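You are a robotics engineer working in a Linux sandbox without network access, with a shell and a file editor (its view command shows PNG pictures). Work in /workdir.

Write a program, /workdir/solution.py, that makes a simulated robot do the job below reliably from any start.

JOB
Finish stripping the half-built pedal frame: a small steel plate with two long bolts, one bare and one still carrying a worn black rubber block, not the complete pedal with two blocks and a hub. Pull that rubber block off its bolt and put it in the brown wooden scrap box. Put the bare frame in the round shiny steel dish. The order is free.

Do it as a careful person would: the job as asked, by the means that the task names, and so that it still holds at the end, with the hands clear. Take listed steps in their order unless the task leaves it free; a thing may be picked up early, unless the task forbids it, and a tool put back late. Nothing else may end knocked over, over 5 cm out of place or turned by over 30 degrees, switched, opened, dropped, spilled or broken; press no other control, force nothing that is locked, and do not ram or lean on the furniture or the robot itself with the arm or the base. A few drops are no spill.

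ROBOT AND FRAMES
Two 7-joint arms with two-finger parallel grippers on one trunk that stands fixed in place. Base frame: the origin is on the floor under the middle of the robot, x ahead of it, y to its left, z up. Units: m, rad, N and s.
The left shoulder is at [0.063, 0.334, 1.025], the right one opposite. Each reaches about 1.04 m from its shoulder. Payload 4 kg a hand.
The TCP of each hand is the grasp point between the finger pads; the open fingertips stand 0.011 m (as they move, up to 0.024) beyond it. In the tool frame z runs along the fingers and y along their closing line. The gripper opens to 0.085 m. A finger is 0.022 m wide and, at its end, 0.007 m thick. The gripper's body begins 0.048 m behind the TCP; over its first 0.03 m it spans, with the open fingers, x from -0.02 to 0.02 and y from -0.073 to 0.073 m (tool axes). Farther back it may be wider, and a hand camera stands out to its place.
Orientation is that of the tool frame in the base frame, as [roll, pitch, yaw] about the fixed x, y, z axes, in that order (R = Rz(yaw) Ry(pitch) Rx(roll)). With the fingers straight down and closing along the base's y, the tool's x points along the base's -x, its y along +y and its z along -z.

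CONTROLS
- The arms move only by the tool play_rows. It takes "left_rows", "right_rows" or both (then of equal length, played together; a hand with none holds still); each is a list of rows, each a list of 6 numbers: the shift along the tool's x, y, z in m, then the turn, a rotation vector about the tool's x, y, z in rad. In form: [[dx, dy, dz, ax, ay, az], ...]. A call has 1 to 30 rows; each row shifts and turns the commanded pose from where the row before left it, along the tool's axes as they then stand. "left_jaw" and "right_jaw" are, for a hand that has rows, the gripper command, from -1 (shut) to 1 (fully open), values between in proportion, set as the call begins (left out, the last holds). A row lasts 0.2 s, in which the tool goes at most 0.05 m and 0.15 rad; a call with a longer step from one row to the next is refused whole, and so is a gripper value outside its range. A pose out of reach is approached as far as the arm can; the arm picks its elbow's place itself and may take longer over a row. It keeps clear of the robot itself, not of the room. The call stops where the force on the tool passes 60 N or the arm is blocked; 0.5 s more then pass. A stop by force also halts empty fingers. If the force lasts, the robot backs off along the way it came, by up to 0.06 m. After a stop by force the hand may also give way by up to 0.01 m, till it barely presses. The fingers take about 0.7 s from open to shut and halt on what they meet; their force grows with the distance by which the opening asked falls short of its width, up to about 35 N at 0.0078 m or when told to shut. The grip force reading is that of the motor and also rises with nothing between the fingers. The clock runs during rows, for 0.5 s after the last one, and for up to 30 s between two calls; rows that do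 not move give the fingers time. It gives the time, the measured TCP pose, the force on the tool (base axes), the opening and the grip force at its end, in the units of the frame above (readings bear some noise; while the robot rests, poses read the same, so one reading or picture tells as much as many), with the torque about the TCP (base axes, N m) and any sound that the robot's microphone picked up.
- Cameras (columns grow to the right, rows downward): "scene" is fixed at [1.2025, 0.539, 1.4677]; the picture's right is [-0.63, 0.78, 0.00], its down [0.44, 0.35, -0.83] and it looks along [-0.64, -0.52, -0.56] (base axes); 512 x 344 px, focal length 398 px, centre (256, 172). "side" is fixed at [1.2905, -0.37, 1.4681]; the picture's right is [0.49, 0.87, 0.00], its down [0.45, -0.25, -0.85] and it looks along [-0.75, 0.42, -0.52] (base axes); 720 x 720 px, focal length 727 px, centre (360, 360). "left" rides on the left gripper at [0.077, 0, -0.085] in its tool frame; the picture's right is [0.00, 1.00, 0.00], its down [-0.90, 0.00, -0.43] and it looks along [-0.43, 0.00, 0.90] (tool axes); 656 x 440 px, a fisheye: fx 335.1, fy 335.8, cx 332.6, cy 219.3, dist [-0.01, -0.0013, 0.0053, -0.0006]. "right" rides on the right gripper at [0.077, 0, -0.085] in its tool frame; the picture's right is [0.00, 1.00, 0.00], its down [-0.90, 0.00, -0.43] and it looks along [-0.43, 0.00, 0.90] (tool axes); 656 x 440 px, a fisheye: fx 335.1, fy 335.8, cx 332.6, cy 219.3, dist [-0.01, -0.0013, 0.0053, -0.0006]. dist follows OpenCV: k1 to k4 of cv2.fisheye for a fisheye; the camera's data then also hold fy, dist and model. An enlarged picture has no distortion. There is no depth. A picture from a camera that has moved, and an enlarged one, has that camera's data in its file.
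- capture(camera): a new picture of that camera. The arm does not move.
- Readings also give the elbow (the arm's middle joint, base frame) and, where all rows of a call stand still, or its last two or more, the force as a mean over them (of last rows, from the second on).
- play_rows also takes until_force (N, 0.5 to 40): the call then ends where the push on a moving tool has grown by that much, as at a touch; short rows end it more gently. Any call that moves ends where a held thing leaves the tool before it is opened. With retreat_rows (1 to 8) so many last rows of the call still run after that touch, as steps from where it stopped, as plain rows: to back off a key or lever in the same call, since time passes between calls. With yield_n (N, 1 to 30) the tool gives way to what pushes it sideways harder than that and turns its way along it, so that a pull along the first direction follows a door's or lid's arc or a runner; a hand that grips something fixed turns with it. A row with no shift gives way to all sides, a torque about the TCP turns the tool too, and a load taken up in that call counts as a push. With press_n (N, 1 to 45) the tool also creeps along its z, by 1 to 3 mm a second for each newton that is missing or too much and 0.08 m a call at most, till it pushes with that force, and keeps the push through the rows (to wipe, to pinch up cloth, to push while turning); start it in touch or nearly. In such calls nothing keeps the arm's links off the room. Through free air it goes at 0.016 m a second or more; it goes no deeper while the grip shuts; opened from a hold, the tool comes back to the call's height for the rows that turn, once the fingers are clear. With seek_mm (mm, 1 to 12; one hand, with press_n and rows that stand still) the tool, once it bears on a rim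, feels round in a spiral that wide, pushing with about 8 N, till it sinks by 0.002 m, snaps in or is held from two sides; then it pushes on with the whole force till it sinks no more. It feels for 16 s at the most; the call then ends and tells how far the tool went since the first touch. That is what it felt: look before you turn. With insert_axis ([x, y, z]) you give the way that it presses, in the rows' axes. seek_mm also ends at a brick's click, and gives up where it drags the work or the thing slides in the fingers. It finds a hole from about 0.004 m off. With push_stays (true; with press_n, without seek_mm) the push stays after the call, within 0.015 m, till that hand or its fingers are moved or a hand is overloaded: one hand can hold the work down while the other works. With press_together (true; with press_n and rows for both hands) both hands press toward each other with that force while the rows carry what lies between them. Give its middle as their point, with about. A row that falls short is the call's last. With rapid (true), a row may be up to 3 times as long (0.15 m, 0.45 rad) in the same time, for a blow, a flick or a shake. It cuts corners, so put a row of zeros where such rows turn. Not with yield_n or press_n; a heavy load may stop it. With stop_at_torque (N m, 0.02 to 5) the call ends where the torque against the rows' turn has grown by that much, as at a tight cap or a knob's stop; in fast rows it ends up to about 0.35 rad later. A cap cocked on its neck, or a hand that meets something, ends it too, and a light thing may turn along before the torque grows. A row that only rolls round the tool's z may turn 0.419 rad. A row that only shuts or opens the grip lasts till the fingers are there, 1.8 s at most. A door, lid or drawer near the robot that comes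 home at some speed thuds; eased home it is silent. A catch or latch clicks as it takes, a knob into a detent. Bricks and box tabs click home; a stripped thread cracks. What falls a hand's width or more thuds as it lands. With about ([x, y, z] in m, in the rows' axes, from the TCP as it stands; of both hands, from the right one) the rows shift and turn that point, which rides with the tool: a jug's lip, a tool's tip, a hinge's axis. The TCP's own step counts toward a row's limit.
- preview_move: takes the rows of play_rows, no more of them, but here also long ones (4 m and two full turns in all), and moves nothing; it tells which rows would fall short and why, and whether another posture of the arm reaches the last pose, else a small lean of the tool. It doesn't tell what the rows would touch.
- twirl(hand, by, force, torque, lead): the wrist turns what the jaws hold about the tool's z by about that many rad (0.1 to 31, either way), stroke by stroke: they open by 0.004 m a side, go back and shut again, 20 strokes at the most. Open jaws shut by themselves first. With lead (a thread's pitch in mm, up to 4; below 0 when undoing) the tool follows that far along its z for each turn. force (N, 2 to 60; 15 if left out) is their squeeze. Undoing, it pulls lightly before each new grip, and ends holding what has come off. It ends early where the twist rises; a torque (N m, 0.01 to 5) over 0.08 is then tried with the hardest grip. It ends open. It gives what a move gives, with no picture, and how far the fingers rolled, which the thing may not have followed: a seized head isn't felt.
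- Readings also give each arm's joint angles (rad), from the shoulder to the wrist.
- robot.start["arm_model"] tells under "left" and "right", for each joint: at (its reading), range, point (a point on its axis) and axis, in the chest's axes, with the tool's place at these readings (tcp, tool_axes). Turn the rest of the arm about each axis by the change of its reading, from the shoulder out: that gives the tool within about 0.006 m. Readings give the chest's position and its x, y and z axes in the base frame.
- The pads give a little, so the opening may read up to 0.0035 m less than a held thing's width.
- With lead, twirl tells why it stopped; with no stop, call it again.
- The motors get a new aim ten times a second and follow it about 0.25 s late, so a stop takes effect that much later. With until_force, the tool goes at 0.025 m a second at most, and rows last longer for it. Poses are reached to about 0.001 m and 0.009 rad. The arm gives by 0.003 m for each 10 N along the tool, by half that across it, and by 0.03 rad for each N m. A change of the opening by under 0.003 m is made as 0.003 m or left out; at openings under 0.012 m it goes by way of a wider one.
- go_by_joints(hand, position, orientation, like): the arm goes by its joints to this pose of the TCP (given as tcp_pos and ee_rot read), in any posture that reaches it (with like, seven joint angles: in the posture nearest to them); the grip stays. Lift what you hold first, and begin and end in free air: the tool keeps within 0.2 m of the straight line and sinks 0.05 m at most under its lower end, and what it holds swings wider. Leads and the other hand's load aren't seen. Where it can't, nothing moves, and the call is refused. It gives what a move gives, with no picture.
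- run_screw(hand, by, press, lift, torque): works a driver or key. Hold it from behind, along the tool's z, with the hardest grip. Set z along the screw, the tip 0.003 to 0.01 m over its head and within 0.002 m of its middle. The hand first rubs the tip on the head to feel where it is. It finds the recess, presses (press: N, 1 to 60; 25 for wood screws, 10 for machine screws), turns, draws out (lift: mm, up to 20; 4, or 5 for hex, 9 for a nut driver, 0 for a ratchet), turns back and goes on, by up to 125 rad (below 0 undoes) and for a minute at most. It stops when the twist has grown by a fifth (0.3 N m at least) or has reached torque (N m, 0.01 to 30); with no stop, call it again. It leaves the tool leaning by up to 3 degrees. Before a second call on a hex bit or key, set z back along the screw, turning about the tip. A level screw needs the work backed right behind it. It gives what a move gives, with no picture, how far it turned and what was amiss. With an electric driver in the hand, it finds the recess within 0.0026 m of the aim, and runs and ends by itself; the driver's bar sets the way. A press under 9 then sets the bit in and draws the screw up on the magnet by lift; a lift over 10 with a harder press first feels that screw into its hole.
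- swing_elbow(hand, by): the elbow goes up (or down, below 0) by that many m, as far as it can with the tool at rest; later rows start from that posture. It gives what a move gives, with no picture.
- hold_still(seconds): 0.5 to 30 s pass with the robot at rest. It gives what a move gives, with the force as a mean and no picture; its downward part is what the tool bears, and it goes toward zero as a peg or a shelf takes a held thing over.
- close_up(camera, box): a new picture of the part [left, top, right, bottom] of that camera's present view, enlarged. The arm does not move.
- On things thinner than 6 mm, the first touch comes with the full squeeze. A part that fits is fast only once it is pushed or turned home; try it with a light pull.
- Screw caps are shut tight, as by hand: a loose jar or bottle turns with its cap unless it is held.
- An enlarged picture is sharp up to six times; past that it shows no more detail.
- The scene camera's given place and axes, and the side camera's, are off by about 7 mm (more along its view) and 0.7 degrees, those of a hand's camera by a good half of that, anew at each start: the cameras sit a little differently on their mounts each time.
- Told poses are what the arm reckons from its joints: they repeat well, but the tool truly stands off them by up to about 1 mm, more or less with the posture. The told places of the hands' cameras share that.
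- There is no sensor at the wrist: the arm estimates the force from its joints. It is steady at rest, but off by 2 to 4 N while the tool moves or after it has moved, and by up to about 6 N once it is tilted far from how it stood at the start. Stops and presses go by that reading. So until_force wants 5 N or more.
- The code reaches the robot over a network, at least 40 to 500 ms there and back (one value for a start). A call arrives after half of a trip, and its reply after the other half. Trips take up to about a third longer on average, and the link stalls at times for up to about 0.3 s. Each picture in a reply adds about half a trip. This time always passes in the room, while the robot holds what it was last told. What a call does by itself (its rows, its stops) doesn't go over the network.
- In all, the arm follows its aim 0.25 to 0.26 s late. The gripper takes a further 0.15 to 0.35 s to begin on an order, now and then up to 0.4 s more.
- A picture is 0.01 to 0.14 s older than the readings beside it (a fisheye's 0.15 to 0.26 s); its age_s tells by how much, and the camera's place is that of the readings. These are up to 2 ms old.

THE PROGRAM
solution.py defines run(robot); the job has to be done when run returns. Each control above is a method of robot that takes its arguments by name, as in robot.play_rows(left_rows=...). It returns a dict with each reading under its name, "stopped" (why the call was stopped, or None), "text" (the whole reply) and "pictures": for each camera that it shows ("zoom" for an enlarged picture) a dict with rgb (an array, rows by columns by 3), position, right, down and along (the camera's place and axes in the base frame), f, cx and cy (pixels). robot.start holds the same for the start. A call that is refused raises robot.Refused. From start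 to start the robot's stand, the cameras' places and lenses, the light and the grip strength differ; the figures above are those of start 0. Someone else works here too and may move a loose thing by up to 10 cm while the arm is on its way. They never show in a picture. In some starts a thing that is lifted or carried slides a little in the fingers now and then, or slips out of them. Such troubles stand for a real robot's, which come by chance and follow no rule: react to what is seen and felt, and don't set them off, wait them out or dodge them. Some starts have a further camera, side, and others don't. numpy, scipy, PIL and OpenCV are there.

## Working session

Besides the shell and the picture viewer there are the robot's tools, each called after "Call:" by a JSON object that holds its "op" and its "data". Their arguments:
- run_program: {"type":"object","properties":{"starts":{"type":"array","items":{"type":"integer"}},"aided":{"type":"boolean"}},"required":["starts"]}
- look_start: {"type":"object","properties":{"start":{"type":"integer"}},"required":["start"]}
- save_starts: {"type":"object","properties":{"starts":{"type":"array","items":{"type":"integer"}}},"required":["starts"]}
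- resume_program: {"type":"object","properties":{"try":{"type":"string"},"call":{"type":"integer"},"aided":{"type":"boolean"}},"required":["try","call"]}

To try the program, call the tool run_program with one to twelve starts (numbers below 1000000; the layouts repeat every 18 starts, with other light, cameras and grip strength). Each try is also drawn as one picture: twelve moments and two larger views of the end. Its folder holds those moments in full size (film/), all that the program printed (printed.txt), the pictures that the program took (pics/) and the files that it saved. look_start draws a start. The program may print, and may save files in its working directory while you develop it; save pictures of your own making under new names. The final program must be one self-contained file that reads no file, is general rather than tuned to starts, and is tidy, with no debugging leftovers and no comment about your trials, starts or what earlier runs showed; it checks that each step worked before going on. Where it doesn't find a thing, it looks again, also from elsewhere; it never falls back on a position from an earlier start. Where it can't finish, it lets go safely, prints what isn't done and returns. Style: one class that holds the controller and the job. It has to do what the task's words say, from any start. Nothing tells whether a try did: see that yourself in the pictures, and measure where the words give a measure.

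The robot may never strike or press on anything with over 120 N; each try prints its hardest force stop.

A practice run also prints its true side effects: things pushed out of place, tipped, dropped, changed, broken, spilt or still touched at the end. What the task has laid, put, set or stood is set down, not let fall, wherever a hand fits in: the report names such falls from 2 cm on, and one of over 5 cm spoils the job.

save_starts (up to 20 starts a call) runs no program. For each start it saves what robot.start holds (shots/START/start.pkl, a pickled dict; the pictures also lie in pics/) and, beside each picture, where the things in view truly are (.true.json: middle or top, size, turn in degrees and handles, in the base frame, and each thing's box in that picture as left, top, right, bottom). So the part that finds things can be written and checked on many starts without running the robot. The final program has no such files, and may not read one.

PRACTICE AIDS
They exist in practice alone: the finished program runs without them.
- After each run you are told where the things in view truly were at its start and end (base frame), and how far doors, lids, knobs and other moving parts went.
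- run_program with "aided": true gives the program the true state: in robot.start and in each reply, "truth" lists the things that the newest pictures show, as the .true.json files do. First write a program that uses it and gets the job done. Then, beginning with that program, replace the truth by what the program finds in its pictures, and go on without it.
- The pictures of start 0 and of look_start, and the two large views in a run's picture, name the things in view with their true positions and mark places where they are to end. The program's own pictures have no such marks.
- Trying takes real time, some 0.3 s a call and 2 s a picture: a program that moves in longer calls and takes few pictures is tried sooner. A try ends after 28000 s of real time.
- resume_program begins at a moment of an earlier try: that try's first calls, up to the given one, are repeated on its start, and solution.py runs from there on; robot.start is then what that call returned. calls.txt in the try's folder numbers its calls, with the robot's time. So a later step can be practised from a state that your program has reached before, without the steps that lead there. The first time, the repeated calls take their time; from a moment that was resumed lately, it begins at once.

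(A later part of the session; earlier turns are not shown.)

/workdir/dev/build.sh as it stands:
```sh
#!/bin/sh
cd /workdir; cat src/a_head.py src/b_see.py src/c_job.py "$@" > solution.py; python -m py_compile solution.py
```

```bash
cd /workdir && cat src/b_see.py
```

```text
class PedalJob:
    """Controls the robot and does the job."""

    def __init__(self, robot):
        self.robot = robot
        self.readings = dict(robot.start)
        self.shapes = make_shapes()
        self.camera_error = {hand: np.zeros(6) for hand in SIDE}
        self.table = None
        self.first_views = []
        self.postures = {}
        self.things = {}
        self.held = {}
        self.to_do = {"block": "the rubber block is not in the scrap box",
                      "frame": "the bare frame is not in the dish"}

    # ------------------------------------------------------------------ readings

    def call(self, control, **arguments):
        reply = getattr(self.robot, control)(**arguments)
        self.readings.update(reply)
        return reply

    def position(self, hand):
        return np.array(self.readings[f"{hand}_tcp_pos"])

    def axes(self, hand):
        return Rotation.from_euler("xyz", self.readings[f"{hand}_ee_rot"]).as_matrix()

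    def opening(self, hand):
        return self.readings[f"{hand}_gripper_width"]

    # ------------------------------------------------------------------ moving

    def move(self, hand, position, axes=None, step=0.035, until_force=None):
        """Go straight to a pose. Tells whether a touch ended the move before that."""
        start, start_axes = self.position(hand), self.axes(hand)
        swing = np.zeros(3) if axes is None else Rotation.from_matrix(start_axes.T @ axes).as_rotvec()
        count = int(max(np.linalg.norm(position - start) / step, np.linalg.norm(swing) / 0.12)) + 1
        rows = [(np.r_[(position - start) @ start_axes @ turn(swing * i / count), swing] / count).tolist()
                for i in range(count)]
        guard = {"until_force": until_force} if until_force else {}
        for first in range(0, count, 30):
            stopped = self.call("play_rows", **{f"{hand}_rows": rows[first:first + 30]}, **guard)["stopped"]
            self.check_grips(stopped)
            if stopped and until_force:
                return True
            if stopped:
                raise Setback(stopped)
        return False

    def reached(self, hand, position, axes):
        miss = Rotation.from_matrix(self.axes(hand).T @ axes).magnitude()
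        return np.linalg.norm(self.position(hand) - position) < 0.006 and miss < 0.05

    def go(self, hand, position, axes, step=0.035, until_force=None):
        """Go straight to a pose through free air, and make sure of getting there."""
        if self.move(hand, position, axes, step, until_force) or not self.reached(hand, position, axes):
            raise Setback(f"the {hand} hand did not get to where it was sent")

    def shift(self, hand, by, step=0.01):
        self.move(hand, self.position(hand) + by, step=step)

    def rise(self, hand, height):
        """Go up, if need be, till the TCP is that high over the table."""
        missing = self.table + height - self.position(hand)[2]
        if missing > 0.003:
            self.shift(hand, missing * UP, step=0.02)

    def travel(self, hand, position, axes, height=TRAVEL_HEIGHT):
        """Go to a pose by way of a height that is clear of the things on the table."""
        self.rise(hand, height)
        above = np.r_[position[:2], max(position[2], self.table + height)]
        self.move(hand, above, axes)
        if not self.reached(hand, above, axes):
            self.rise(hand, TRAVEL_HEIGHT + 0.06)
            self.call("go_by_joints", hand=hand, like=self.postures[hand],
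                      position=[*above[:2], max(above[2], self.table + TRAVEL_HEIGHT + 0.06)],
                      orientation=Rotation.from_matrix(axes).as_euler("xyz").tolist())
        if not self.reached(hand, position, axes):
            self.go(hand, position, axes)

    def take_pose(self, hand, pose):
        x, y, height, azimuth, pitch = pose
        self.travel(hand, np.array([x, y * SIDE[hand], self.table + height]),
                    aim(rad(azimuth) * SIDE[hand], rad(pitch)))

    def roll_cameras_up(self):
        """Give each wrist half a turn, the way that its last joint has room for."""
        rows = {}
        for hand in SIDE:
            arm = self.robot.start["arm_model"][hand]
            way = -np.sign(arm["at"][-1] * (np.array(arm["axis"][-1]) @ self.axes(hand)[:, 2]))
            rows[f"{hand}_rows"] = [[0, 0, 0, 0, 0, float(way) * np.pi / 8]] * 8
        self.call("play_rows", **rows)
        self.postures = {hand: self.readings[f"{hand}_joint angles"] for hand in SIDE}

    def touch_down(self, hand, depth):
        """Lower the hand till it meets something at the same height twice, then ease off."""
        goal, last = self.position(hand) - depth * UP, np.inf
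        for _ in range(8):
            if not self.move(hand, goal, step=0.0012, until_force=6):
                break
            height = self.position(hand)[2]
            if abs(height - last) < 0.0015:
                self.shift(hand, 0.001 * UP)
                return
            last = height
            self.shift(hand, 0.004 * UP)
        raise Setback(f"the {hand} hand felt nothing firm below it")

    def set_opening(self, hand, opening):
        self.call("play_rows", **{f"{hand}_rows": [[0] * 6], f"{hand}_jaw": 2 * opening / FULL_OPENING - 1})

    def grip(self, hand, part, **notes):
        """Shut the fingers and make sure that they have hold of the part."""
        before = self.opening(hand)
        self.set_opening(hand, 0)
        self.held[hand] = SimpleNamespace(part=part, **notes)
        if not self.holds(hand):
            self.release(hand, before)
            raise Setback(f"the {hand} hand missed the {part}")

    def holds(self, hand):
        narrowest, widest = GRIP_WIDTHS[self.held[hand].part]
        return narrowest < self.opening(hand) < widest

    def check_grips(self, stopped):
        """Raise a setback if something has left the fingers; after a stop they first get time to shut."""
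        if stopped and self.held:
            self.call("hold_still", seconds=0.5)
        for hand in list(self.held):
            if not self.holds(hand):
                raise Setback(f"the {hand} hand lost the {self.held.pop(hand).part}")

    def release(self, hand, opening):
        self.held.pop(hand, None)
        self.set_opening(hand, opening)

    def back_off(self, hand):
        """Draw the fingers back from between the things that they stand at."""
        self.shift(hand, 0.015 * UP - 0.075 * self.axes(hand)[:, 2], step=0.012)

    def fits(self, hand, position, axes, opening=0.04, spare=(), margin=0.012):
        """Whether a pose is in reach and keeps the hand clear of the known things, but those spared."""
        wrist = position - WRIST_BACK * axes[:, 2]
        if np.linalg.norm(wrist - SHOULDER * [1, SIDE[hand], 1]) > WRIST_REACH:
            return False
        if not rad(-60) < -SIDE[hand] * azimuth_of(axes) < rad(135):
            return False
        points = np.vstack(hand_parts(opening)) @ axes.T + position
        points = points[points[:, 2] < self.table + BOX_HEIGHT + margin]
        for key, thing in self.things.items():
            gaps = points[:, None] - (self.shapes[thing.name].cloud @ turn(thing.yaw * UP).T + thing.place)
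            if key not in spare and ((np.hypot(gaps[..., 0], gaps[..., 1]) < margin) & (gaps[..., 2] < margin)).any():
                return False
        return True

    # ------------------------------------------------------------------ seeing

    def make_view(self, hand, picture):
        """A hand camera's picture with its geometry and a mask of what the hands leave clear."""
        view = SimpleNamespace(
            hand=hand, edges={}, log_rgb=np.log(np.float32(picture["rgb"]) + 15),
            told_origin=np.array(picture["position"]),
            told_axes=np.column_stack([picture[k] for k in ("right", "down", "along")]),
            focus=np.float32([picture["f"], picture["fy"]]),
            centre=np.float32([picture["cx"], picture["cy"]]), distortion=[float(k) for k in picture["dist"]])
        mount(view, self.camera_error[hand])
        rows, columns = np.indices(view.log_rgb.shape[:2])
        hidden = np.uint8(np.hypot(columns - view.centre[0], rows - view.centre[1]) > 1.02 * view.focus[0])
        for owner in SIDE:
            for part in hand_parts(self.opening(owner))[:7 if owner == hand else None]:
                cloud = part @ self.axes(owner).T + self.position(owner)
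                cloud = cloud[(cloud - view.origin) @ view.axes[:, 2] > 0.01]
                if len(cloud):
                    cv2.fillConvexPoly(hidden, cv2.convexHull(np.int32(project(view, cloud))), 1)
        margin = 9 if self.camera_error[hand].any() else 27
        view.clear = np.float32(1 - cv2.dilate(hidden, np.ones((margin, margin), np.uint8)))
        return view

    def look(self, hand):
        return self.make_view(hand, self.call("capture", camera=hand)["pictures"][hand])

    def survey(self):
        """Views of the whole workspace, taken by the hands that are empty."""
        views = []
        for hand in SIDE:
            if hand not in self.held:
                for pose in SURVEY_POSES:
                    self.take_pose(hand, pose)
                    views.append(self.look(hand))
                self.take_pose(hand, PARK_POSE)
        return views

    def find_table(self, views):
        """Take the height of the level plane on which the views agree best as the table's."""
        def agreement(height):
            tops = [top_view(view, height, 0.005) for view in views]
            return sum((a.texture * b.texture * a.valid * b.valid).sum() for a, b in combinations(tops, 2))

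        self.table = max(np.arange(0.55, min(view.origin[2] for view in views) - 0.2, 0.006), key=agreement)

    def calibrate(self, views):
        """Fit the cameras' mounting errors and the table's height to spots seen in two views."""
        tops = [top_view(view, self.table, 0.0015) for view in views]
        pairs = [pair for pair in (shared_spots(a, b) for a, b in combinations(tops, 2)) if pair]

        def misses(guess):
            for view in views:
                mount(view, guess[:6] if view.hand == "left" else guess[6:12])
            gaps = [guess[:12] / np.tile([0.004] * 3 + [0.007] * 3, 2)]
            for pair in pairs:
                hits = []
                for view, rays in pair:
                    rays = rays @ view.axes.T
                    hits.append(view.origin + rays * ((guess[12] - view.origin[2]) / rays[:, 2:]))
                gaps.append((hits[0] - hits[1])[:, :2].ravel() / 0.001)
            return np.concatenate(gaps)

        guess = np.r_[self.camera_error["left"], self.camera_error["right"], self.table]
        for tolerance in (3, 0.7):
            guess = least_squares(misses, guess, loss="cauchy", f_scale=tolerance, x_scale=0.003).x
        if (np.abs(misses(guess)) < 1).sum() < 300:
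            raise Setback("the pictures do not agree on where the table is")
        self.camera_error, self.table = {"left": guess[:6], "right": guess[6:12]}, guess[12]

    def refine(self, name, place, yaw, views, reach=0.006):
        """The best pose of a shape near a guess, as a thing with its score and the views used."""
        shape = self.shapes[name]
        size = np.abs(shape.cloud[:, :2]).max()
        steps = np.c_[lattice((-1, 1), (-1, 1), count=7), np.zeros(49)]
        for sigma in (2.0, 2.0, 1.0, 1.0, 1.0):
            yaws = yaw + np.linspace(-1, 1, 5) * reach / size if shape.period else [yaw]
            scores = np.array([match(shape, a, place, steps * reach, views, sigma) for a in yaws])
            i, j = np.unravel_index(scores.argmax(), scores.shape)
            yaw, place, reach = yaws[i], place + steps[j] * reach, reach * 0.55
        return SimpleNamespace(name=name, place=place, yaw=wrap(yaw), score=scores.max(), views=views)

    def search(self, name, middle, half, views, count=4):
        """The best few poses of a shape in a level rectangle, the best first."""
        shape = self.shapes[name]
        yaws = np.arange(0, shape.period or 1e-3, rad(5 if name == "box" else 15))
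        step = np.clip(min(np.linalg.norm(view.origin - middle) for view in views) / 70, 0.002, 0.005)
        tiles = np.ceil(np.array(half) / 0.07).astype(int)
        size = np.array(half) / tiles
        x, y = np.meshgrid(*(np.arange(-s, s, step) for s in size))
        shifts = np.column_stack([x.ravel(), y.ravel(), np.zeros(x.size)])
        rough = []
        for tile in np.ndindex(*tiles):
            place = middle + np.r_[size * (2 * np.array(tile) + 1 - tiles), 0]
            scores = np.array([match(shape, a, place, shifts, views, 2.0, 2).reshape(x.shape) for a in yaws])
            for a, i, j in np.argwhere(scores == maximum_filter(scores, size=(3, 5, 5))):
                rough.append((scores[a, i, j], place + [x[i, j], y[i, j], 0], yaws[a]))
        rough = sorted(rough, key=lambda pose: -pose[0])[:count]
        return sorted((self.refine(name, *pose[1:], views) for pose in rough), key=lambda thing: -thing.score)

    def search_workspace(self, name, views, count=4):
        return self.search(name, np.r_[WORKSPACE_MIDDLE, self.table], WORKSPACE_HALF, views, count)

    def is_new(self, thing):
        """Whether a fit is to something that did not lie there when the job began."""
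        before = match(self.shapes[thing.name], thing.yaw, thing.place, np.zeros((1, 3)), self.first_views)
        return before[0] < 0.7 * thing.score

    def inside(self, container, place):
        """Whether a point lies over the floor of the box or the dish."""
        thing = self.things[container]
        local = ((place - thing.place) @ turn(thing.yaw * UP))[:2]
        return (np.abs(local) < BOX_HALF - BOX_WALL).all() if container == "box" else np.hypot(*local) < DISH_FLOOR_RADIUS

    def find_container(self, name, views=None):
        """Find the box or the dish anywhere in the workspace, in these views or else in new ones."""
        for _ in range(2):
            thing = self.search_workspace(name, views or self.survey(), 3)[0]
            if thing.score > GOOD_FIT[name]:
                self.things[name] = thing
                return
            views = None
        raise Setback(f"the {name} was not found")

    def container_stands(self, hand, name):
        """Look whether the box or the dish is still in its place; if it is not, find it again."""
        known, views = self.things[name], [self.look(hand)]
        thing = self.refine(name, known.place, known.yaw, views)
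        if thing.score < GOOD_FIT[name]:
            thing = self.search(name, known.place, (0.13, 0.13), views)[0]
        if thing.score < GOOD_FIT[name]:
            self.find_container(name, views + self.survey())
        else:
            self.things[name] = thing
        return np.linalg.norm(self.things[name].place - known.place) < 0.008

    def close_views(self, hand, place):
        """Two views of a place from near by and from different sides, by that hand if it can."""
        views = []
        for viewer, inward in product((hand, OTHER[hand]), (20, 65, -20, 100)):
            axes = aim(-SIDE[viewer] * rad(inward), rad(35))
            position = place + 0.04 * UP - axes @ (CAMERA_PLACE + 0.25 * CAMERA_AXIS)
            if len(views) < 2 and viewer not in self.held and self.fits(viewer, position, axes):
                if OTHER[viewer] not in self.held:
                    self.take_pose(OTHER[viewer], PARK_POSE)
                self.travel(viewer, position, axes)
                views.append(self.look(viewer))
        return views

    def inspect(self, hand, names, place):
        """Look closely at a place; gives the thing of one of these shapes found there, or None."""
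        views = self.close_views(hand, place)
        for half in (0.045, 0.13) if views else ():
            fits = [self.search(name, place, (half, half), views)[0] for name in names]
            fits = [thing for thing in fits if thing.score > GOOD_FIT[thing.name]
                    and (half < 0.1 or thing.name == "loaded frame" or self.is_new(thing))]
            if fits:
                return max(fits, key=lambda thing: (thing.name == "loaded frame", thing.score))
        return None

    def find_anywhere(self, hand, names):
        """Survey the workspace for a thing of one of these shapes, and inspect the likeliest places."""
        views = self.survey()
        fits = [thing for name in names for thing in self.search_workspace(name, views, 8)
                if not self.inside("box", thing.place) and (thing.name == "loaded frame" or self.is_new(thing))]
        tried = []
        for thing in sorted(fits, key=lambda thing: -thing.score):
            if len(tried) < 3 and thing.score > 0.5 * GOOD_FIT[thing.name] \
                    and all(np.linalg.norm(thing.place - place) > 0.05 for place in tried):
                tried.append(thing.place)
                found = self.inspect(hand, names, thing.place)
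                if found:
                    return found
        return None

    def locate(self, key, hand, names):
        """Find the block or the bare frame: where it was last known, else anywhere."""
        known = self.things.get(key)
        thing = self.inspect(hand, names, np.r_[known.place[:2], self.table]) if known else None
        if not thing:
            self.things.pop(key, None)
            thing = self.find_anywhere(hand, names)
        if thing:
            self.things[key] = thing
        return thing
```

```bash
cd /workdir && cat src/c_job.py; cat dev/wrap.py; cat dev/off.py
```

```text
    # ------------------------------------------------------------------ steps

    def approach(self, hand, key, grasp, opening):
        """Bring the open fingers round a thing, with a last look on the way.

        The grasp is a function that gives the tool's pose for a pose of the thing.
        """
        known = self.things[key]
        position, axes = grasp(known)
        self.rise(hand, 0.12)
        self.set_opening(hand, opening)
        self.travel(hand, position - 0.065 * axes[:, 2] + 0.015 * UP, axes)
        view = self.look(hand)
        seen = self.refine(known.name, known.place, known.yaw, [view], 0.004)
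        if seen.score < 0.75 * GOOD_FIT[known.name] or np.linalg.norm(seen.place - known.place) > 0.006:
            raise Setback(f"the {known.name} is not where it was")
        self.things[key] = self.refine(known.name, known.place, known.yaw, known.views + [view], 0.003)
        position, axes = grasp(self.things[key])
        self.go(hand, position - 0.04 * axes[:, 2], axes)
        self.go(hand, position, axes, step=0.005, until_force=12)

    def grasp_fits(self, hand, key, pose, opening):
        """Whether a grasp, the way in to it and the way up from it are all free and in reach."""
        position, axes = pose
        return all(self.fits(hand, position + by, axes, opening, spare=[key])
                   for by in (0, -0.04 * axes[:, 2], 0.12 * UP))

    def bolt_grasp(self, frame, slant):
        """The pose that grips the bare bolt with the fingertips just over the plate."""
        azimuth = frame.yaw - slant
        corner = frame.place - BOLT_OFFSET * heading(frame.yaw) + 0.005 * heading(azimuth) + 0.007 * UP
        return corner_pose(corner, aim(azimuth, rad(40)), 2 * BOLT_RADIUS)

    @staticmethod
    def block_grasp(foot, azimuth):
        """The pose that grips an upright block near its top."""
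        axes = aim(azimuth, rad(25))
        return foot + 0.059 * UP - 0.008 * axes[:, 2], axes

    def seated_block_grasp(self, frame):
        foot = frame.place + BOLT_OFFSET * heading(frame.yaw) + (PLATE_HEIGHT + 0.001) * UP
        return self.block_grasp(foot, frame.yaw + np.pi)

    @staticmethod
    def swung(frame, angle):
        """The frame turned on the table about its bare bolt."""
        place = frame.place + BOLT_OFFSET * (heading(frame.yaw + angle) - heading(frame.yaw))
        return SimpleNamespace(name=frame.name, place=place, yaw=wrap(frame.yaw + angle), views=[])

    def plan_strip(self):
        """The right hand's slant to the plate, and the turn of the frame that lets the left hand at it."""
        frame = self.things["block"]
        for swing, slant in product(rad(sorted(range(-120, 121, 15), key=abs)), rad([45, 0, -45])):
            turned = self.swung(frame, swing)
            if self.grasp_fits("right", "block", self.bolt_grasp(frame, slant), 0.024) \
                    and self.grasp_fits("right", "block", self.bolt_grasp(turned, slant), 0.024) \
                    and self.grasp_fits("left", "block", self.seated_block_grasp(turned), 0.047):
                return slant, swing
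        raise Setback("the hands cannot both get at the frame")

    def hold_frame_down(self):
        """Grip the bare bolt with the right hand and turn the frame so that the left can reach it."""
        slant, swing = self.plan_strip()
        self.approach("right", "block", lambda frame: self.bolt_grasp(frame, slant), 0.024)
        self.grip("right", "bolt")
        frame = self.things["block"]
        for angle in np.linspace(0, swing, 1 + round(abs(swing) / rad(15)))[1:]:
            self.go("right", *self.bolt_grasp(self.swung(frame, angle), slant))
        frame = self.swung(frame, swing)
        self.things["block"] = self.refine(frame.name, frame.place, frame.yaw, [self.look("right")], 0.004)

    def pull_block_off(self):
        """Pull the block up along its bolt with the left hand, till it is well clear of the tip."""
        self.approach("left", "block", self.seated_block_grasp, 0.047)
        self.grip("left", "block", upright=True)
        start, axes = self.position("left"), self.axes("left")
        try:
            self.move("left", start + 0.045 * UP, step=0.003)
            self.go("left", start + 0.127 * UP, axes, step=0.01)
        except Setback:
            if "left" in self.held:
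                self.move("left", start, step=0.003, until_force=10)
                self.release("left", 0.047)
            raise
        frame = self.things.pop("block")
        self.things["frame"] = SimpleNamespace(name="upright frame", place=frame.place, yaw=frame.yaw)
        self.shift("left", -0.06 * heading(azimuth_of(axes)), step=0.02)

    def let_go_of_bolt(self):
        """Press the frame onto the table and free it little by little, as it topples easily."""
        self.touch_down("right", 0.015)
        self.release("right", 0.009)
        self.shift("right", 0.01 * UP, step=0.004)
        self.set_opening("right", 0.024)
        self.back_off("right")

    def hand_over(self):
        """Pass the upright block to the right hand, which takes it crosswise so that it can lay it flat."""
        near = self.position("left")
        middle = np.array([np.clip(near[0], 0.6, 0.72), 0.0, self.table + 0.165])
        giving, taking = aim(-np.pi / 2, rad(25)), aim(np.pi / 2, 0)
        self.rise("right", 0.12)
        self.set_opening("right", 0.052)
        self.travel("right", middle + [-0.02, -0.15, 0.02], aim(rad(70), rad(25)))
        self.go("right", middle - 0.09 * taking[:, 2], taking)
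        self.travel("left", middle + 0.032 * UP - 0.008 * giving[:, 2], giving)
        self.go("right", middle - 0.006 * taking[:, 2], taking, step=0.005, until_force=12)
        self.grip("right", "block", upright=False, pitch=np.pi / 2, offset=np.array([0.014, 0, -0.017]))
        self.release("left", 0.05)
        self.back_off("left")
        self.take_pose("left", PARK_POSE)

    def low_grasp(self, thing, twist, pitch):
        """The pose, just over the table, that grips the frame's plate or the lying block."""
        azimuth = thing.yaw + twist
        anchor = thing.place + turn(thing.yaw * UP) @ self.shapes[thing.name].anchor
        lead = 0.001
        if thing.name.startswith("lying"):
            lead = (anchor[2] - thing.place[2] - PAD_HALF * np.cos(pitch)) / np.tan(pitch) - PAD_HALF * np.sin(pitch)
        corner = np.r_[anchor[:2], thing.place[2] + 0.006] + lead * heading(azimuth)
        return corner_pose(corner, aim(azimuth, pitch), PLATE_WIDTH)

    def plan_pick(self, key, container):
        """A hand, twist and pitch with which a thing can be both taken and put in the container."""
        thing = self.things[key]
        hands = ("right", "left") if container == "box" else ("left", "right")
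        pitches = (85, 70, 58, 48) if thing.name.startswith("lying") else (42, 34)
        askew = (0, 20, -20) if key == "block" else (0,)
        for error, hand, pitch, half_turn in product(rad(askew), hands, rad(pitches), (0, np.pi)):
            position, axes = pose = self.low_grasp(thing, error + half_turn, pitch)
            offset = (thing.place + 0.006 * UP - position) @ turn(azimuth_of(axes) * UP)
            if self.grasp_fits(hand, key, pose, 0.045) and self.plan_place(hand, container, pitch, offset):
                return hand, error + half_turn, pitch
        raise Setback(f"no hand can get at the {thing.name}")

    def pick(self, key, container):
        """Take the bare frame by its plate, or the lying block, up from the table."""
        hand, twist, pitch = self.plan_pick(key, container)
        name = self.things[key].name
        part = "block" if key == "block" else "plate faces" if name == "lying frame" else "plate edges"
        opening = 0.052 if key == "block" else 0.04
        self.take_pose(OTHER[hand], PARK_POSE)
        self.approach(hand, key, lambda thing: self.low_grasp(thing, twist, pitch), opening)
        self.touch_down(hand, 0.014)
        growth = (fingertip(np.mean(GRIP_WIDTHS[part])) - fingertip(opening)) * np.sin(pitch)
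        if growth > 0.002:
            self.shift(hand, growth * UP)
        offset = (self.things[key].place - self.position(hand)) @ turn(azimuth_of(self.axes(hand)) * UP)
        self.grip(hand, part, upright=False, pitch=pitch, offset=offset)

    def pick_upright_block(self):
        """Take a block that stands on its end with the left hand, ready to be handed over."""
        block = self.things["block"]
        for twist in sorted(np.arange(4) * np.pi / 2, key=lambda a: abs(wrap(block.yaw + a + rad(60)))):
            if self.grasp_fits("left", "block", self.block_grasp(block.place, block.yaw + twist), 0.052):
                self.take_pose("right", PARK_POSE)
                self.approach("left", "block", lambda thing: self.block_grasp(thing.place, thing.yaw + twist), 0.052)
                self.grip("left", "block", upright=True)
                return
        raise Setback("the left hand cannot get at the standing block")

    def plan_place(self, hand, container, pitch, offset):
        """The tool's pose that sets a held thing on the container's floor, near its middle, or None.

        The offset leads from the TCP to the point under the thing, in level axes that turn with the hand.
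        """
        thing = self.things[container]
        spread, floor, margin = ((0.045, 0.015), BOX_FLOOR, 0.012) if container == "box" \
            else ((0.006, 0.006), DISH_FLOOR, 0.006)
        spots = sorted(lattice(*((-s, s) for s in spread), count=5), key=np.linalg.norm)
        now = azimuth_of(self.axes(hand))
        azimuths = sorted(thing.yaw + rad(np.arange(0, 360, 15)), key=lambda a: abs(wrap(a - now)))
        for azimuth, spot in product(azimuths, spots):
            axes = aim(azimuth, pitch)
            position = thing.place + turn(thing.yaw * UP) @ np.r_[spot, floor] - turn(azimuth * UP) @ offset
            if all(self.fits(hand, position + lift * UP, axes, spare=("block", "frame"), margin=margin)
                   for lift in (0.15, 0, 0.03)):
                return position, axes
        return None

    def put_in(self, hand, key, container):
        """Carry what a hand holds over the container, lower it till it rests, and let go.

        Gives the point at which it was set down.
        """
        grip = self.held[hand]
        clearance, feel = (BOX_HEIGHT + 0.06, 0.07) if container == "box" else (DISH_HEIGHT + 0.022, 0.012)
        height = clearance - grip.offset[2]
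        for _ in range(4):
            pose = self.plan_place(hand, container, grip.pitch, grip.offset)
            if not pose:
                raise Setback(f"the {hand} hand cannot reach into the {container}")
            position, axes = pose
            above = np.r_[position[:2], self.table + height]
            self.travel(hand, above, aim(azimuth_of(axes), min(grip.pitch, VIEW_PITCH)), height)
            if self.container_stands(hand, container):
                break
        else:
            raise Setback(f"the {container} does not stay in its place")
        self.things.pop(key, None)
        self.go(hand, above, axes)
        self.go(hand, position + feel * UP, axes, step=0.005, until_force=12)
        self.touch_down(hand, feel + 0.01)
        spot = self.position(hand) + turn(azimuth_of(axes) * UP) @ grip.offset
        self.release(hand, max(self.opening(hand) + 0.014, 0.02))
        if container == "dish":
            self.back_off(hand)
        self.rise(hand, TRAVEL_HEIGHT)
        return spot

    def lay_block_in_box(self, hand):
        """Put the block in the box, and make sure that the box was round it when it was let go."""
        spot = self.put_in(hand, "block", "box")
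        self.travel(hand, self.position(hand), aim(azimuth_of(self.axes(hand)), VIEW_PITCH))
        self.container_stands(hand, "box")
        if not self.inside("box", spot):
            raise Setback("the block was set down outside the box")
        del self.to_do["block"]

    def stand_frame_in_dish(self, hand):
        self.put_in(hand, "frame", "dish")
        if not self.frame_is_in_dish():
            raise Setback("the frame is not to be seen in the dish")
        del self.to_do["frame"]

    def frame_is_in_dish(self):
        """Look into the dish from two sides for the bare frame."""
        dish = self.things["dish"]
        views = self.close_views("left", dish.place)
        dish = self.search("dish", dish.place, (0.13, 0.13), views)[0]
        if dish.score > GOOD_FIT["dish"]:
            self.things["dish"] = dish
        fits = [self.search(name, self.things["dish"].place + DISH_FLOOR * UP, (0.045, 0.045), views)[0]
                for name in FRAMES]
        return any(thing.score > 0.85 * GOOD_FIT[thing.name] for thing in fits)

    # ------------------------------------------------------------------ the job

    def get_bearings(self):
        """Find the table, calibrate the cameras, and find the box, the dish and the pedal frame."""
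        if not self.postures:
            self.first_views = [self.make_view(hand, self.robot.start["pictures"][hand]) for hand in SIDE]
            self.roll_cameras_up()
        self.table = min(self.robot.start[f"{hand}_tcp_pos"][2] for hand in SIDE) - SURVEY_POSES[0][2]
        for hand in SIDE:
            self.take_pose(hand, SURVEY_POSES[0])
        self.first_views += [self.look(hand) for hand in SIDE]
        self.find_table(self.first_views)
        views = self.survey()
        for _ in range(2):
            self.calibrate(self.first_views + views)
        self.find_container("box", views)
        self.find_container("dish", views)
        self.things["block"] = self.search_workspace("loaded frame", views)[0]
        self.first_views = views

    def fetch_block(self):
        block = self.locate("block", "right", BLOCKS)
        if not block:
            raise Setback("the rubber block was not found")
        if block.name == "loaded frame":
            self.things.pop("frame", None)
            self.hold_frame_down()
            self.pull_block_off()
        elif block.name == "upright block":
            self.pick_upright_block()
        else:
            self.pick("block", "box")

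    def fetch_frame(self):
        if self.locate("frame", "left", FRAMES):
            self.pick("frame", "dish")
        elif self.frame_is_in_dish():
            del self.to_do["frame"]
        else:
            raise Setback("the bare frame was not found")

    def next_step(self):
        """Do what comes next, going by what the hands hold and what is still to do."""
        hand, grip = next(iter(self.held.items()), (None, None))
        if "dish" not in self.things:
            self.get_bearings()
        elif "right" in self.held and self.held["right"].part == "bolt":
            self.let_go_of_bolt()
        elif grip and grip.upright:
            self.hand_over()
        elif grip and grip.part == "block":
            self.lay_block_in_box(hand)
        elif grip:
            self.stand_frame_in_dish(hand)
        elif "block" in self.to_do:
            self.fetch_block()
        else:
            self.fetch_frame()

    def clear_empty_hands(self):
        """After a setback, take the hands that hold nothing away from the things."""
        for hand in SIDE:
            if hand not in self.held and self.position(hand)[2] < self.table + TRAVEL_HEIGHT + 0.02:
                if not self.inside("box", self.position(hand)):
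                    self.back_off(hand)
                self.rise(hand, TRAVEL_HEIGHT)

    def wind_up(self):
        """Set down whatever is still held, and take both hands out of the way."""
        for hand in sorted(self.held, reverse=True):
            if self.held[hand].part == "bolt":
                self.let_go_of_bolt()
            else:
                self.touch_down(hand, self.position(hand)[2] - self.table)
                self.release(hand, self.opening(hand) + 0.015)
            self.clear_empty_hands()
        for hand in SIDE:
            self.take_pose(hand, PARK_POSE)

    def run(self):
        setbacks, steps = 0, [self.next_step]
        while self.to_do and setbacks < MAX_SETBACKS:
            try:
                steps[-1]()
                steps = [self.next_step]
            except (Setback, self.robot.Refused) as setback:
                print(f"Setback: {setback}")
                setbacks += 1
                steps = [self.clear_empty_hands]
        try:
            self.wind_up()
        except (Setback, self.robot.Refused) as setback:
            print(f"Setback while clearing the hands: {setback}")
        print("Not done: " + "; ".join(self.to_do.values()) + "." if self.to_do
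              else "Done: the block is in the scrap box and the frame is in the dish.")


def run(robot):
    PedalJob(robot).run()


# ---- dev wrapper
import json as _json, builtins as _b, traceback as _tb
np.set_printoptions(precision=4,suppress=True,linewidth=200)
_LOG=open('log.txt','w')
def log(*a): _LOG.write(' '.join(map(str,a))+'\n'); _LOG.flush()
def print(*a): log('PRINT',*a); _b.print(*[str(x)[:110] for x in a])
class Dev(PedalJob):
    def __init__(s,robot):
        super().__init__(robot); s.truth={}; s.n=0; s.note(robot.start)
    def note(s,r):
        for t in r.get('truth') or []:
            if t['name']!='rubber block' or t['centre'][0]<0.98: s.truth[t['name']]=t
        if r.get('pictures'):
            open('truth.jsonl','a').write(_json.dumps({'t':s.readings['time_s'],'cams':list(r['pictures']),'truth':r.get('truth'),'r':{k:v for k,v in s.readings.items() if k[:4] in('left','righ') and 'allow' not in k}})+'\n')
    def call(s,control,**a):
        r=super().call(control,**a); s.n+=1; s.note(r)
        if r.get('stopped') and 'as much as was asked' not in r['stopped']: log(s.n,'STOP',r['stopped'])
        if control=='go_by_joints': log(s.n,'JOINTS',a)
        return r
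    def tr(s):
        return ' '.join(f"{n[:5]}{s.truth[n]['centre']} {s.truth[n]['yaw']:.0f}/{s.truth[n]['tilt']}" for n in ('pedal frame','rubber block') if n in s.truth)
def _fmt(v):
    if isinstance(v,SimpleNamespace): return f"<{v.name} {v.place} {np.degrees(v.yaw):.0f} s={getattr(v,'score',0):.2f}>"
    return str(v)[:60]
def _trace(name,show=None):
    f=getattr(PedalJob,name)
    def g(s,*a,**k):
        try: out=f(s,*a,**k)
        except Setback as e: log(s.n,name,'RAISED',e); raise
        log(s.n,f"{s.readings['time_s']:.0f}s",name,*[x for x in a if isinstance(x,str)],'->',_fmt(out),show(s,*a) if show else '')
        return out
    setattr(Dev,name,g)
_trace('get_bearings',lambda s:f"{s.table:.4f} "+' '.join(_fmt(t) for t in s.things.values()))
_trace('inspect',lambda s,*a:s.tr()); _trace('find_anywhere'); _trace('plan_strip'); _trace('plan_pick')
_trace('approach',lambda s,h,k,*a:_fmt(s.things[k])+s.tr())
_trace('grip',lambda s,h,*a:f"w={s.opening(h)} F={s.readings[h+'_grip_force']}")
_trace('touch_down',lambda s,h,*a:f"{s.position(h)} F={s.readings[h+'_contact_force']}")
_trace('container_stands',lambda s,h,n:_fmt(s.things[n])+s.tr())
_trace('frame_is_in_dish',lambda s:s.tr()); _trace('pull_block_off'); _trace('hand_over')
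def run(robot):
    try: Dev(robot).run()
    except Exception: log(_tb.format_exc()); raise
import json,glob,sys,time,numpy as np,cv2
from types import SimpleNamespace as NS
np.set_printoptions(precision=4,suppress=True,linewidth=200)
def load_mod(files):
    import types
    m=types.ModuleType('sol'); exec(compile(''.join(open(f).read() for f in files),'sol','exec'),m.__dict__); return m
def pic(f):
    d=json.load(open(f[:-4]+'.json')); d['rgb']=cv2.imread(f)[...,::-1].copy(); return d
def shots(run):
    """list of (hand, picture, readings, truth)"""
    fs=sorted(f for f in glob.glob(run+'/pics/*.png') if f.endswith(('left.png','right.png')))
    L=[json.loads(l) for l in open(run+'/truth.jsonl')]
    out=[]; 
    recs=[L[0],L[0]]+[l for l in L[1:] if l['cams'][0] in('left','right')]
    for f,l in zip(fs,recs):
        out.append(NS(hand='left' if f.endswith('left.png') else 'right',pic=pic(f),r=l['r'],truth={t['name']:t for t in (l['truth'] or []) if t['name']!='rubber block' or t['centre'][0]<0.98},f=f))
    return out
def view(job,s):
    job.readings.update(s.r); v=job.make_view(s.hand,s.pic); v.rgb=s.pic['rgb']; v.shot=s; return v
def draw(m,job,v,things,zoom=None,k=3):
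    im=cv2.resize(v.rgb[...,::-1],None,fx=k,fy=k,interpolation=cv2.INTER_CUBIC)
    c=cv2.resize(v.clear,None,fx=k,fy=k); im[c<0.5]=(im[c<0.5]*0.6+np.array([40,0,0])).astype(np.uint8)
    for t in things:
        P,w=m.outline(job.shapes[t.name],t.yaw,t.place,v,0.5)
        for u in (m.project(v,P)+0.5)*k-0.5: cv2.circle(im,tuple(int(round(a)) for a in u),1,(0,0,255),-1)
    if zoom:
        u=(m.project(v,things[0].place+[0,0,0.04])*k).astype(int); im=np.pad(im,((zoom,zoom),(zoom,zoom),(0,0)))
        u=np.clip(u,0,[656*k,440*k]); im=im[u[1]:u[1]+2*zoom,u[0]:u[0]+2*zoom]
    return im
def tile(ims,cols,out):
    ims=ims+[ims[0]*0]*(-len(ims)%cols); cv2.imwrite(out,np.vstack([np.hstack(ims[i:i+cols]) for i in range(0,len(ims),cols)]))
def calibrated(m,run):
    import pickle,os
    S=shots(run); job=m.PedalJob(NS(start={})); job.table=0.8
    V=[view(job,x) for x in S[:10]]
    job.calibrate(V); job.calibrate(V); job.first_views=V[4:10]
    return job,S
def idx(S,*nums): return [i for n in nums for i,x in enumerate(S) if int(x.f.split('/')[-1][:3])==n]
```

```bash
cd /workdir && dev/build.sh dev/wrap.py && ls runs && cat dev/base.py | head -60 && cat dev/e7.py && cat runs/015*9/log.txt | cut -c1-220
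```

```text
003_start0
004_start0
005_start1
005_start2
006_start0
007_start0
008_start0
009_start0
010_start1
010_start2
010_start3
010_start4
010_start5
010_start6
010_start7
010_start8
011_start2
012_start2
013_start2
014_start9
015_start10
015_start11
015_start9
016_start9
import numpy as np, cv2
from scipy.spatial.transform import Rotation as Rot
np.set_printoptions(precision=4,suppress=True,linewidth=200)
D=np.radians
def aim(az,pitch):
    z=np.array([np.cos(pitch)*np.cos(az),np.cos(pitch)*np.sin(az),-np.sin(pitch)])
    y=np.array([np.sin(az),-np.cos(az),0.])
    return np.column_stack([np.cross(y,z),y,z])
class B:
    def __init__(s,robot):
        s.robot=robot; s.r=dict(robot.start); s.truth={}; s.upd(robot.start)
    def upd(s,r):
        s.r.update(r)
        if r.get('pictures'): s.note(r)
        for t in r.get('truth',[]):
            if t['name']!='rubber block' or t['centre'][0]<0.98: s.truth[t['name']]=t
        return r
    def note(s,r):
        import json
        open('truth.jsonl','a').write(json.dumps({'t':s.r['time_s'],'cams':list(r['pictures']),'truth':r.get('truth'),'r':{k:v for k,v in s.r.items() if k[:4] in('left','righ') and 'allow' not in k}})+'\n')
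    def cap(s,h):
        s.upd(s.robot.capture(camera=h))
    def pose(s,h):
        return np.array(s.r[h+'_tcp_pos']),Rot.from_euler('xyz',s.r[h+'_ee_rot']).as_matrix()
    def rows(s,h,p1,R1,v=0.035,w=0.12):
        p0,R0=s.pose(h); p1=np.array(p1,float); R1=R0 if R1 is None else R1
        rv=Rot.from_matrix(R0.T@R1).as_rotvec()
        n=max(1,int(np.ceil(max(np.linalg.norm(p1-p0)/v,np.linalg.norm(rv)/w))))
        return [list(map(float,np.r_[(R0@Rot.from_rotvec(rv*i/n).as_matrix()).T@(p1-p0)/n,rv/n])) for i in range(n)]
    def move(s,h,p1,R1=None,v=0.035,w=0.12,tag='',**kw):
        rows=s.rows(h,p1,R1,v,w)
        for i in range(0,len(rows),30):
            r=s.upd(s.robot.play_rows(**{h+'_rows':rows[i:i+30]},**kw))
            if r['stopped']: break
        e=np.linalg.norm(s.pose(h)[0]-p1)
        if r['stopped'] or e>0.008 or tag: s.log(tag or 'move',h)
        if e>0.02 and not r['stopped']: raise RuntimeError('short '+r['text'][:200])
        return r
    def jaw(s,h,w):
        r=s.upd(s.robot.play_rows(**{h+'_rows':[[0]*6]*1,h+'_jaw':float(np.clip(w/0.085*2-1,-1,1))})); return r
    def log(s,tag,h=None):
        for k in ([h] if h else ['left','right']):
            print(f"{s.r['time_s']:.1f} {tag} {k} p",s.r[k+'_tcp_pos'],'F',s.r[k+'_contact_force'],'w',s.r[k+'_gripper_width'],s.r[k+'_grip_force'],(s.r['stopped'] or '')[:60])
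    def zoom(s,cam,c,half):
        p=s.robot.start['pictures'][cam]; d=np.array(c)-p['position']; z=d@p['along']
        u=p['cx']+p['f']*d@p['right']/z; v=p['cy']+p['f']*d@p['down']/z; k=half*p['f']/z
        H,W=p['rgb'].shape[:2]
        r=s.robot.close_up(camera=cam,box=[int(max(0,u-k)),int(max(0,v-k)),int(min(W,u+k)),int(min(H,v+k))])
        for t in r.get('truth',[]):
            if t['name']!='rubber block' or t['centre'][0]<0.98: s.truth[t['name']]=t
        s.tr()
    def tr(s):
        print('     ',*[(s.truth[n]['centre'],s.truth[n]['yaw'],s.truth[n]['tilt']) for n in ('pedal frame','rubber block')])
_LOG=open('log.txt','w')
def print(*a):
    _LOG.write(' '.join(map(str,a))+'\n'); _LOG.flush()
def run(robot):
    b=B(robot); g,R=b.pose('left'); b.log('start')
    def st(t):
        p,Q=b.pose('left'); print(t,(p-g)*1000,np.degrees(Rot.from_matrix(R.T@Q).as_rotvec()),b.r['left_contact_force'],b.r['left_wrist_torque'],b.r['left_gripper_width'],'| R',b.r['right_tcp_pos'],b.r['right_contact_force'],b.r['stopped'])
    b.upd(robot.play_rows(left_rows=b.rows('left',g+[0,0,0.045],R,v=0.003))); st('45')
    b.cap('left'); b.tr()
    b.upd(robot.play_rows(left_rows=b.rows('left',g+[0,0,0.127],R,v=0.01))); st('127')
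    b.cap('left'); b.tr()
19 29s get_bearings -> None 0.8003 <box [ 0.6809 -0.3001  0.8003] 90 s=0.88> <dish [0.6699 0.2994 0.8003] 0 s=0.98> <loaded frame [0.6657 0.0506 0.8003] 90 s=0.78>
28 72s inspect right -> <loaded frame [0.6654 0.0498 0.8003] 90 s=0.91> pedal[0.665, 0.05, 0.803] -90/0 rubbe[0.665, 0.073, 0.845] -90/0
28 72s plan_strip -> (np.float64(0.7853981633974483), np.float64(0.0)) 
35 83s approach right block -> None <loaded frame [0.6652 0.0496 0.8003] 90 s=0.91>pedal[0.665, 0.05, 0.803] -90/0 rubbe[0.665, 0.073, 0.845] -90/0
36 85s grip right bolt -> None w=0.0044 F=33.3
43 94s approach left block -> None <loaded frame [0.6673 0.0495 0.8003] 94 s=0.59>pedal[0.665, 0.049, 0.803] -89/0 rubbe[0.665, 0.072, 0.845] -89/0
44 97s grip left block -> None w=0.0256 F=36.7
49 pull_block_off RAISED the left hand did not get to where it was sent
PRINT Setback: the left hand did not get to where it was sent
56 122s touch_down right -> None [0.6601 0.0215 0.83  ] F=[1.2, 0.3, -1.0]
70 143s inspect right -> <loaded frame [0.6345 0.0467 0.8003] -145 s=0.68> pedal[0.653, 0.036, 0.803] -90/0 rubbe[0.759, 0.129, 0.812] -120/90
70 plan_strip RAISED the hands cannot both get at the frame
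PRINT Setback: the hands cannot both get at the frame
80 156s inspect right -> <lying block [0.7526 0.118  0.8003] 151 s=0.79> pedal[0.653, 0.036, 0.803] -90/0 rubbe[0.759, 0.129, 0.812] -120/90
80 156s plan_pick block box -> ('right', np.float64(3.490658503988659), np.float64(0.837758 
86 approach RAISED the lying block is not where it was
PRINT Setback: the lying block is not where it was
97 181s inspect right -> <lying block [0.7589 0.1289 0.8003] 151 s=0.81> pedal[0.653, 0.036, 0.803] -90/0 rubbe[0.759, 0.129, 0.812] -120/90
97 181s plan_pick block box -> ('right', np.float64(3.490658503988659), np.float64(0.837758 
105 194s approach right block -> None <lying block [0.7582 0.1289 0.8003] 152 s=0.71>pedal[0.653, 0.036, 0.803] -90/0 rubbe[0.759, 0.129, 0.812] -120/90
109 202s touch_down right -> None [0.7468 0.1309 0.8236] F=[1.2, -1.7, -1.7]
111 205s grip right block -> None w=0.02 F=36.9
114 212s container_stands right box -> True <box [ 0.6807 -0.3001  0.8003] 90 s=0.78>pedal[0.653, 0.036, 0.803] -90/0 rubbe[0.697, -0.256, 0.969] -15/90
122 232s touch_down right -> None [ 0.6929 -0.2679  0.8764] F=[1.6, 0.9, 2.2]
126 236s container_stands right box -> True <box [ 0.6812 -0.2997  0.8003] 90 s=0.82>pedal[0.653, 0.036, 0.803] -90/0 rubbe[0.71, -0.256, 0.836] 4/98
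149 305s inspect left -> <upright frame [0.6518 0.0365 0.8003] 90 s=0.85> pedal[0.653, 0.036, 0.803] -90/0 rubbe[0.71, -0.256, 0.836] 4/98
149 305s find_anywhere left -> <upright frame [0.6518 0.0365 0.8003] 90 s=0.85> 
149 305s plan_pick frame dish -> ('left', np.float64(3.141592653589793), np.float64(0.7330382 
157 317s approach left frame -> None <upright frame [0.6524 0.0363 0.8003] 90 s=0.81>pedal[0.653, 0.036, 0.803] -90/0 rubbe[0.71, -0.256, 0.836] 4/98
161 324s touch_down left -> None [0.6523 0.0445 0.8241] F=[4.2, -2.7, -1.6]
162 325s grip left plate edges -> None w=0.0244 F=36.8
165 329s container_stands left dish -> True <dish [0.6712 0.3009 0.8003] 0 s=0.60>pedal[0.67, 0.3, 0.867] -90/0 rubbe[0.71, -0.256, 0.836] 4/98
173 343s touch_down left -> None [0.6694 0.3076 0.8388] F=[1.9, -1.0, -1.5]
185 360s frame_is_in_dish -> True pedal[0.67, 0.299, 0.817] -90/0 rubbe[0.71, -0.256, 0.836] 4/98
PRINT Done: the block is in the scrap box and the frame is in the dish.
```

View /workdir/start0/pics/000_side.png

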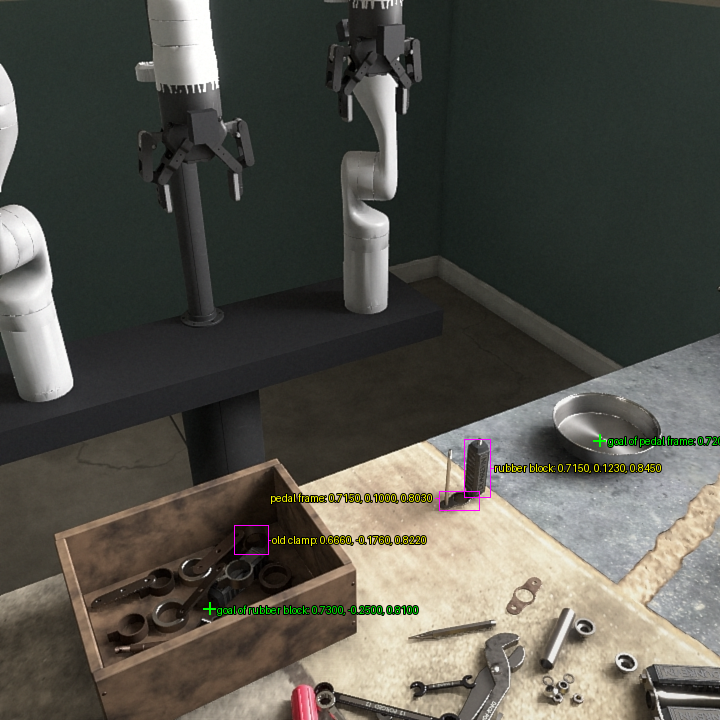

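```bash
cd /workdir && cat runs/016_start9/log.txt; cat runs/015_start9/calls.txt | sed -n 40,56p | cut -c1-260; cat dev/e6.py; for r in runs/01[1-3]*; do echo $r; head -40 $r/log.txt | cut -c1-200; done
```

```text
96.6 start left p [0.6644, 0.0792, 0.8661] F [-0.7, -0.3, -1.9] w 0.0256 37.1 
96.6 start right p [0.6613, 0.0209, 0.8328] F [3.3, 0.0, 0.7] w 0.0044 33.7 
45 [-1.2  2.2 18.2] [ 0.2101 -1.69   -1.1351] [4.0, 0.4, -22.9] [0.36, -0.45, -0.05] 0.0252 | R [0.6608, 0.0238, 0.8441] [-2.2, -1.3, 16.8] None
      ([0.664, 0.053, 0.82], -86.0, 2) ([0.663, 0.074, 0.863], -86.0, 2)
127 [ -0.3   0.1 155.5] [0.081  1.6213 1.1166] [1.1, -1.8, -2.9] [0.0, -0.04, -0.23] 0.0252 | R [0.6605, 0.0216, 0.832] [0.8, 0.4, -0.9] None
      ([0.654, 0.036, 0.807], -94.0, 9) ([0.665, 0.072, 1.0], -87.0, 2)
40 90.6 s play_rows
41 90.8 s capture
42 92.0 s play_rows
43 94.5 s play_rows
44 96.6 s play_rows
45 100.5 s play_rows
46 103.4 s play_rows
47 109.3 s play_rows
48 110.5 s hold_still
49 111.8 s play_rows
50 113.9 s play_rows
51 116.0 s play_rows
52 117.2 s hold_still
53 118.1 s play_rows
54 120.3 s play_rows
55 121.5 s hold_still
56 122.4 s play_rows
def run(robot):
    b=B(robot)
    def see(tag):
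        b.cap('right'); t=b.truth['pedal frame']; print(tag,t['centre'],t['yaw'],t['tilt'],t['foot_top_z'],b.r['right_tcp_pos'],b.r['right_contact_force'],b.r['right_gripper_width'],b.r['right_grip_force'])
        return np.array(t['centre']),D(t['yaw'])
    c,yaw=see('start')
    for name,sg,az,z in (('bare',1,45,0.84),('bare',1,0,0.84),('blockbolt',-1,0,0.84)):
        bolt=c+sg*0.023*np.array([np.cos(yaw),np.sin(yaw),0]); bolt[2]=z
        R=aim(D(az),D(35)); g=bolt-R[:,2]*0.008
        b.move('right',g-R[:,2]*0.07,R,right_jaw=-0.5)
        b.move('right',g,R,v=0.01); b.jaw('right',0); see(name+' shut')
        b.move('right',g+[0,0,0.008],R,v=0.004); b.upd(robot.hold_still(seconds=3)); see(name+' up')
        b.move('right',g+[0,0,-0.001],R,v=0.002)
        b.jaw('right',0.008); b.jaw('right',0.02)
        b.move('right',g-R[:,2]*0.07,R,v=0.015); c,yaw=see('back')
runs/011_start2
start [0.715, 0.05, 0.805] -90.0 0 [0.804, 0.806] [0.71, 0.0217, 0.83] [2.4, -0.5, 0.7] 0.0044 36.0
up0.003 [0.715, 0.049, 0.808] -90.0 0 [0.807, 0.809] [0.7102, 0.0216, 0.8334] [1.4, 1.4, -0.2] 0.0044 36.2
up0.006 [0.716, 0.05, 0.811] -90.0 0 [0.81, 0.812] [0.7107, 0.0224, 0.8361] [2.6, 0.3, -0.1] 0.0044 36.3
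up0.012 [0.715, 0.049, 0.816] -90.0 0 [0.815, 0.818] [0.7097, 0.0209, 0.8411] [1.7, -0.5, -0.4] 0.0044 36.1
wait [0.715, 0.049, 0.816] -90.0 0 [0.815, 0.817] [0.7097, 0.0209, 0.8411] [1.9, -0.2, -0.5] 0.0044 35.7
w0.004 [0.715, 0.049, 0.816] -90.0 0 [0.815, 0.817] [0.7097, 0.0209, 0.841] [1.9, -0.2, -0.4] 0.0044 16.5
w0.008 [0.714, 0.051, 0.803] -88.0 2 [0.802, 0.805] [0.7098, 0.0209, 0.8411] [1.6, -0.1, -0.3] 0.008 0.1
w0.012 [0.714, 0.051, 0.803] -88.0 0 [0.802, 0.804] [0.7097, 0.0209, 0.8409] [1.6, -0.1, -0.3] 0.012 0.0
w0.025 [0.714, 0.051, 0.803] -88.0 0 [0.802, 0.804] [0.7097, 0.0209, 0.8409] [1.5, -0.1, -0.3] 0.0248 0.1
runs/012_start2
up [0.715, 0.05, 0.845] -90.0 0 [0.844, 0.846] [0.71, 0.0221, 0.8701] [2.3, 1.2, -1.2] 0.0044 36.4
wait [0.715, 0.05, 0.845] -90.0 0 [0.844, 0.846] [0.7099, 0.0219, 0.8696] [2.2, 1.1, -1.2] 0.0044 36.3
carry [0.715, 0.049, 0.845] -90.0 0 [0.843, 0.846] [0.7103, 0.0218, 0.8694] [0.9, -0.2, -0.1] 0.0044 35.9
down [0.715, 0.049, 0.81] -90.0 0 [0.809, 0.811] [0.7104, 0.0211, 0.8353] [1.2, -0.5, 1.1] 0.0044 36.0
61.8 move right p [0.7107, 0.0211, 0.8281] F [1.5, 1.5, 3.3] w 0.0044 36.2 stopped in row 13 (right hand): the force on the tool change
touch [0.716, 0.049, 0.803] -90.0 0 [0.802, 0.804] [0.7107, 0.0211, 0.8281] [1.5, 1.5, 3.3] 0.0044 36.2
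ease [0.716, 0.049, 0.805] -90.0 0 [0.804, 0.806] [0.7107, 0.0213, 0.8299] [2.3, 1.0, 1.0] 0.0044 35.9
w8 [0.716, 0.049, 0.803] -90.0 0 [0.802, 0.804] [0.7108, 0.0215, 0.83] [2.4, 1.0, 1.3] 0.008 0.1
raise [0.716, 0.049, 0.803] -90.0 0 [0.802, 0.804] [0.7104, 0.021, 0.8403] [1.6, -0.8, -0.1] 0.008 0.0
w25 [0.716, 0.049, 0.803] -90.0 0 [0.802, 0.804] [0.7105, 0.0211, 0.8403] [1.7, -0.7, -0.1] 0.0248 0.1
back [0.716, 0.049, 0.803] -90.0 0 [0.802, 0.804] [0.661, -0.0278, 0.898] [1.1, -0.6, -1.4] 0.0248 0.0
runs/013_start2
start [0.716, 0.049, 0.803] -90.0 0 [0.802, 0.804] [0.6614, -0.0277, 0.8976] [1.3, -0.8, -1.2] 0.0248 0.0
bare shut [0.716, 0.049, 0.803] -91.0 0 [0.802, 0.804] [0.7111, 0.0207, 0.846] [1.9, 0.9, 3.5] 0.0044 36.7
bare up [0.716, 0.049, 0.803] -91.0 0 [0.802, 0.804] [0.7115, 0.0217, 0.8525] [1.3, -0.3, 2.0] 0.0044 35.9
back [0.716, 0.049, 0.803] -91.0 0 [0.802, 0.804] [0.6709, -0.0194, 0.8816] [2.9, 0.7, -0.7] 0.02 0.0
bare shut [0.716, 0.048, 0.803] -90.0 0 [0.802, 0.804] [0.7089, 0.0251, 0.845] [3.2, -1.5, 3.2] 0.0044 36.1
bare up [0.716, 0.05, 0.803] -90.0 0 [0.802, 0.804] [0.7098, 0.027, 0.8528] [3.5, -2.8, 3.1] 0.0044 36.5
back [0.716, 0.05, 0.803] -90.0 0 [0.802, 0.804] [0.6513, 0.0249, 0.8812] [5.0, -0.7, 0.2] 0.02 0.2
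blockbolt shut [0.716, 0.05, 0.803] -90.0 0 [0.802, 0.804] [0.7094, 0.0731, 0.8457] [4.8, -0.5, 2.1] 0.0044 35.8
blockbolt up [0.716, 0.05, 0.803] -89.0 0 [0.802, 0.804] [0.7092, 0.0728, 0.852] [2.2, -2.2, 2.8] 0.0044 36.4
back [0.716, 0.05, 0.803] -89.0 0 [0.802, 0.804] [0.6518, 0.0728, 0.8813] [3.9, 1.1, 0.6] 0.02 0.1
```

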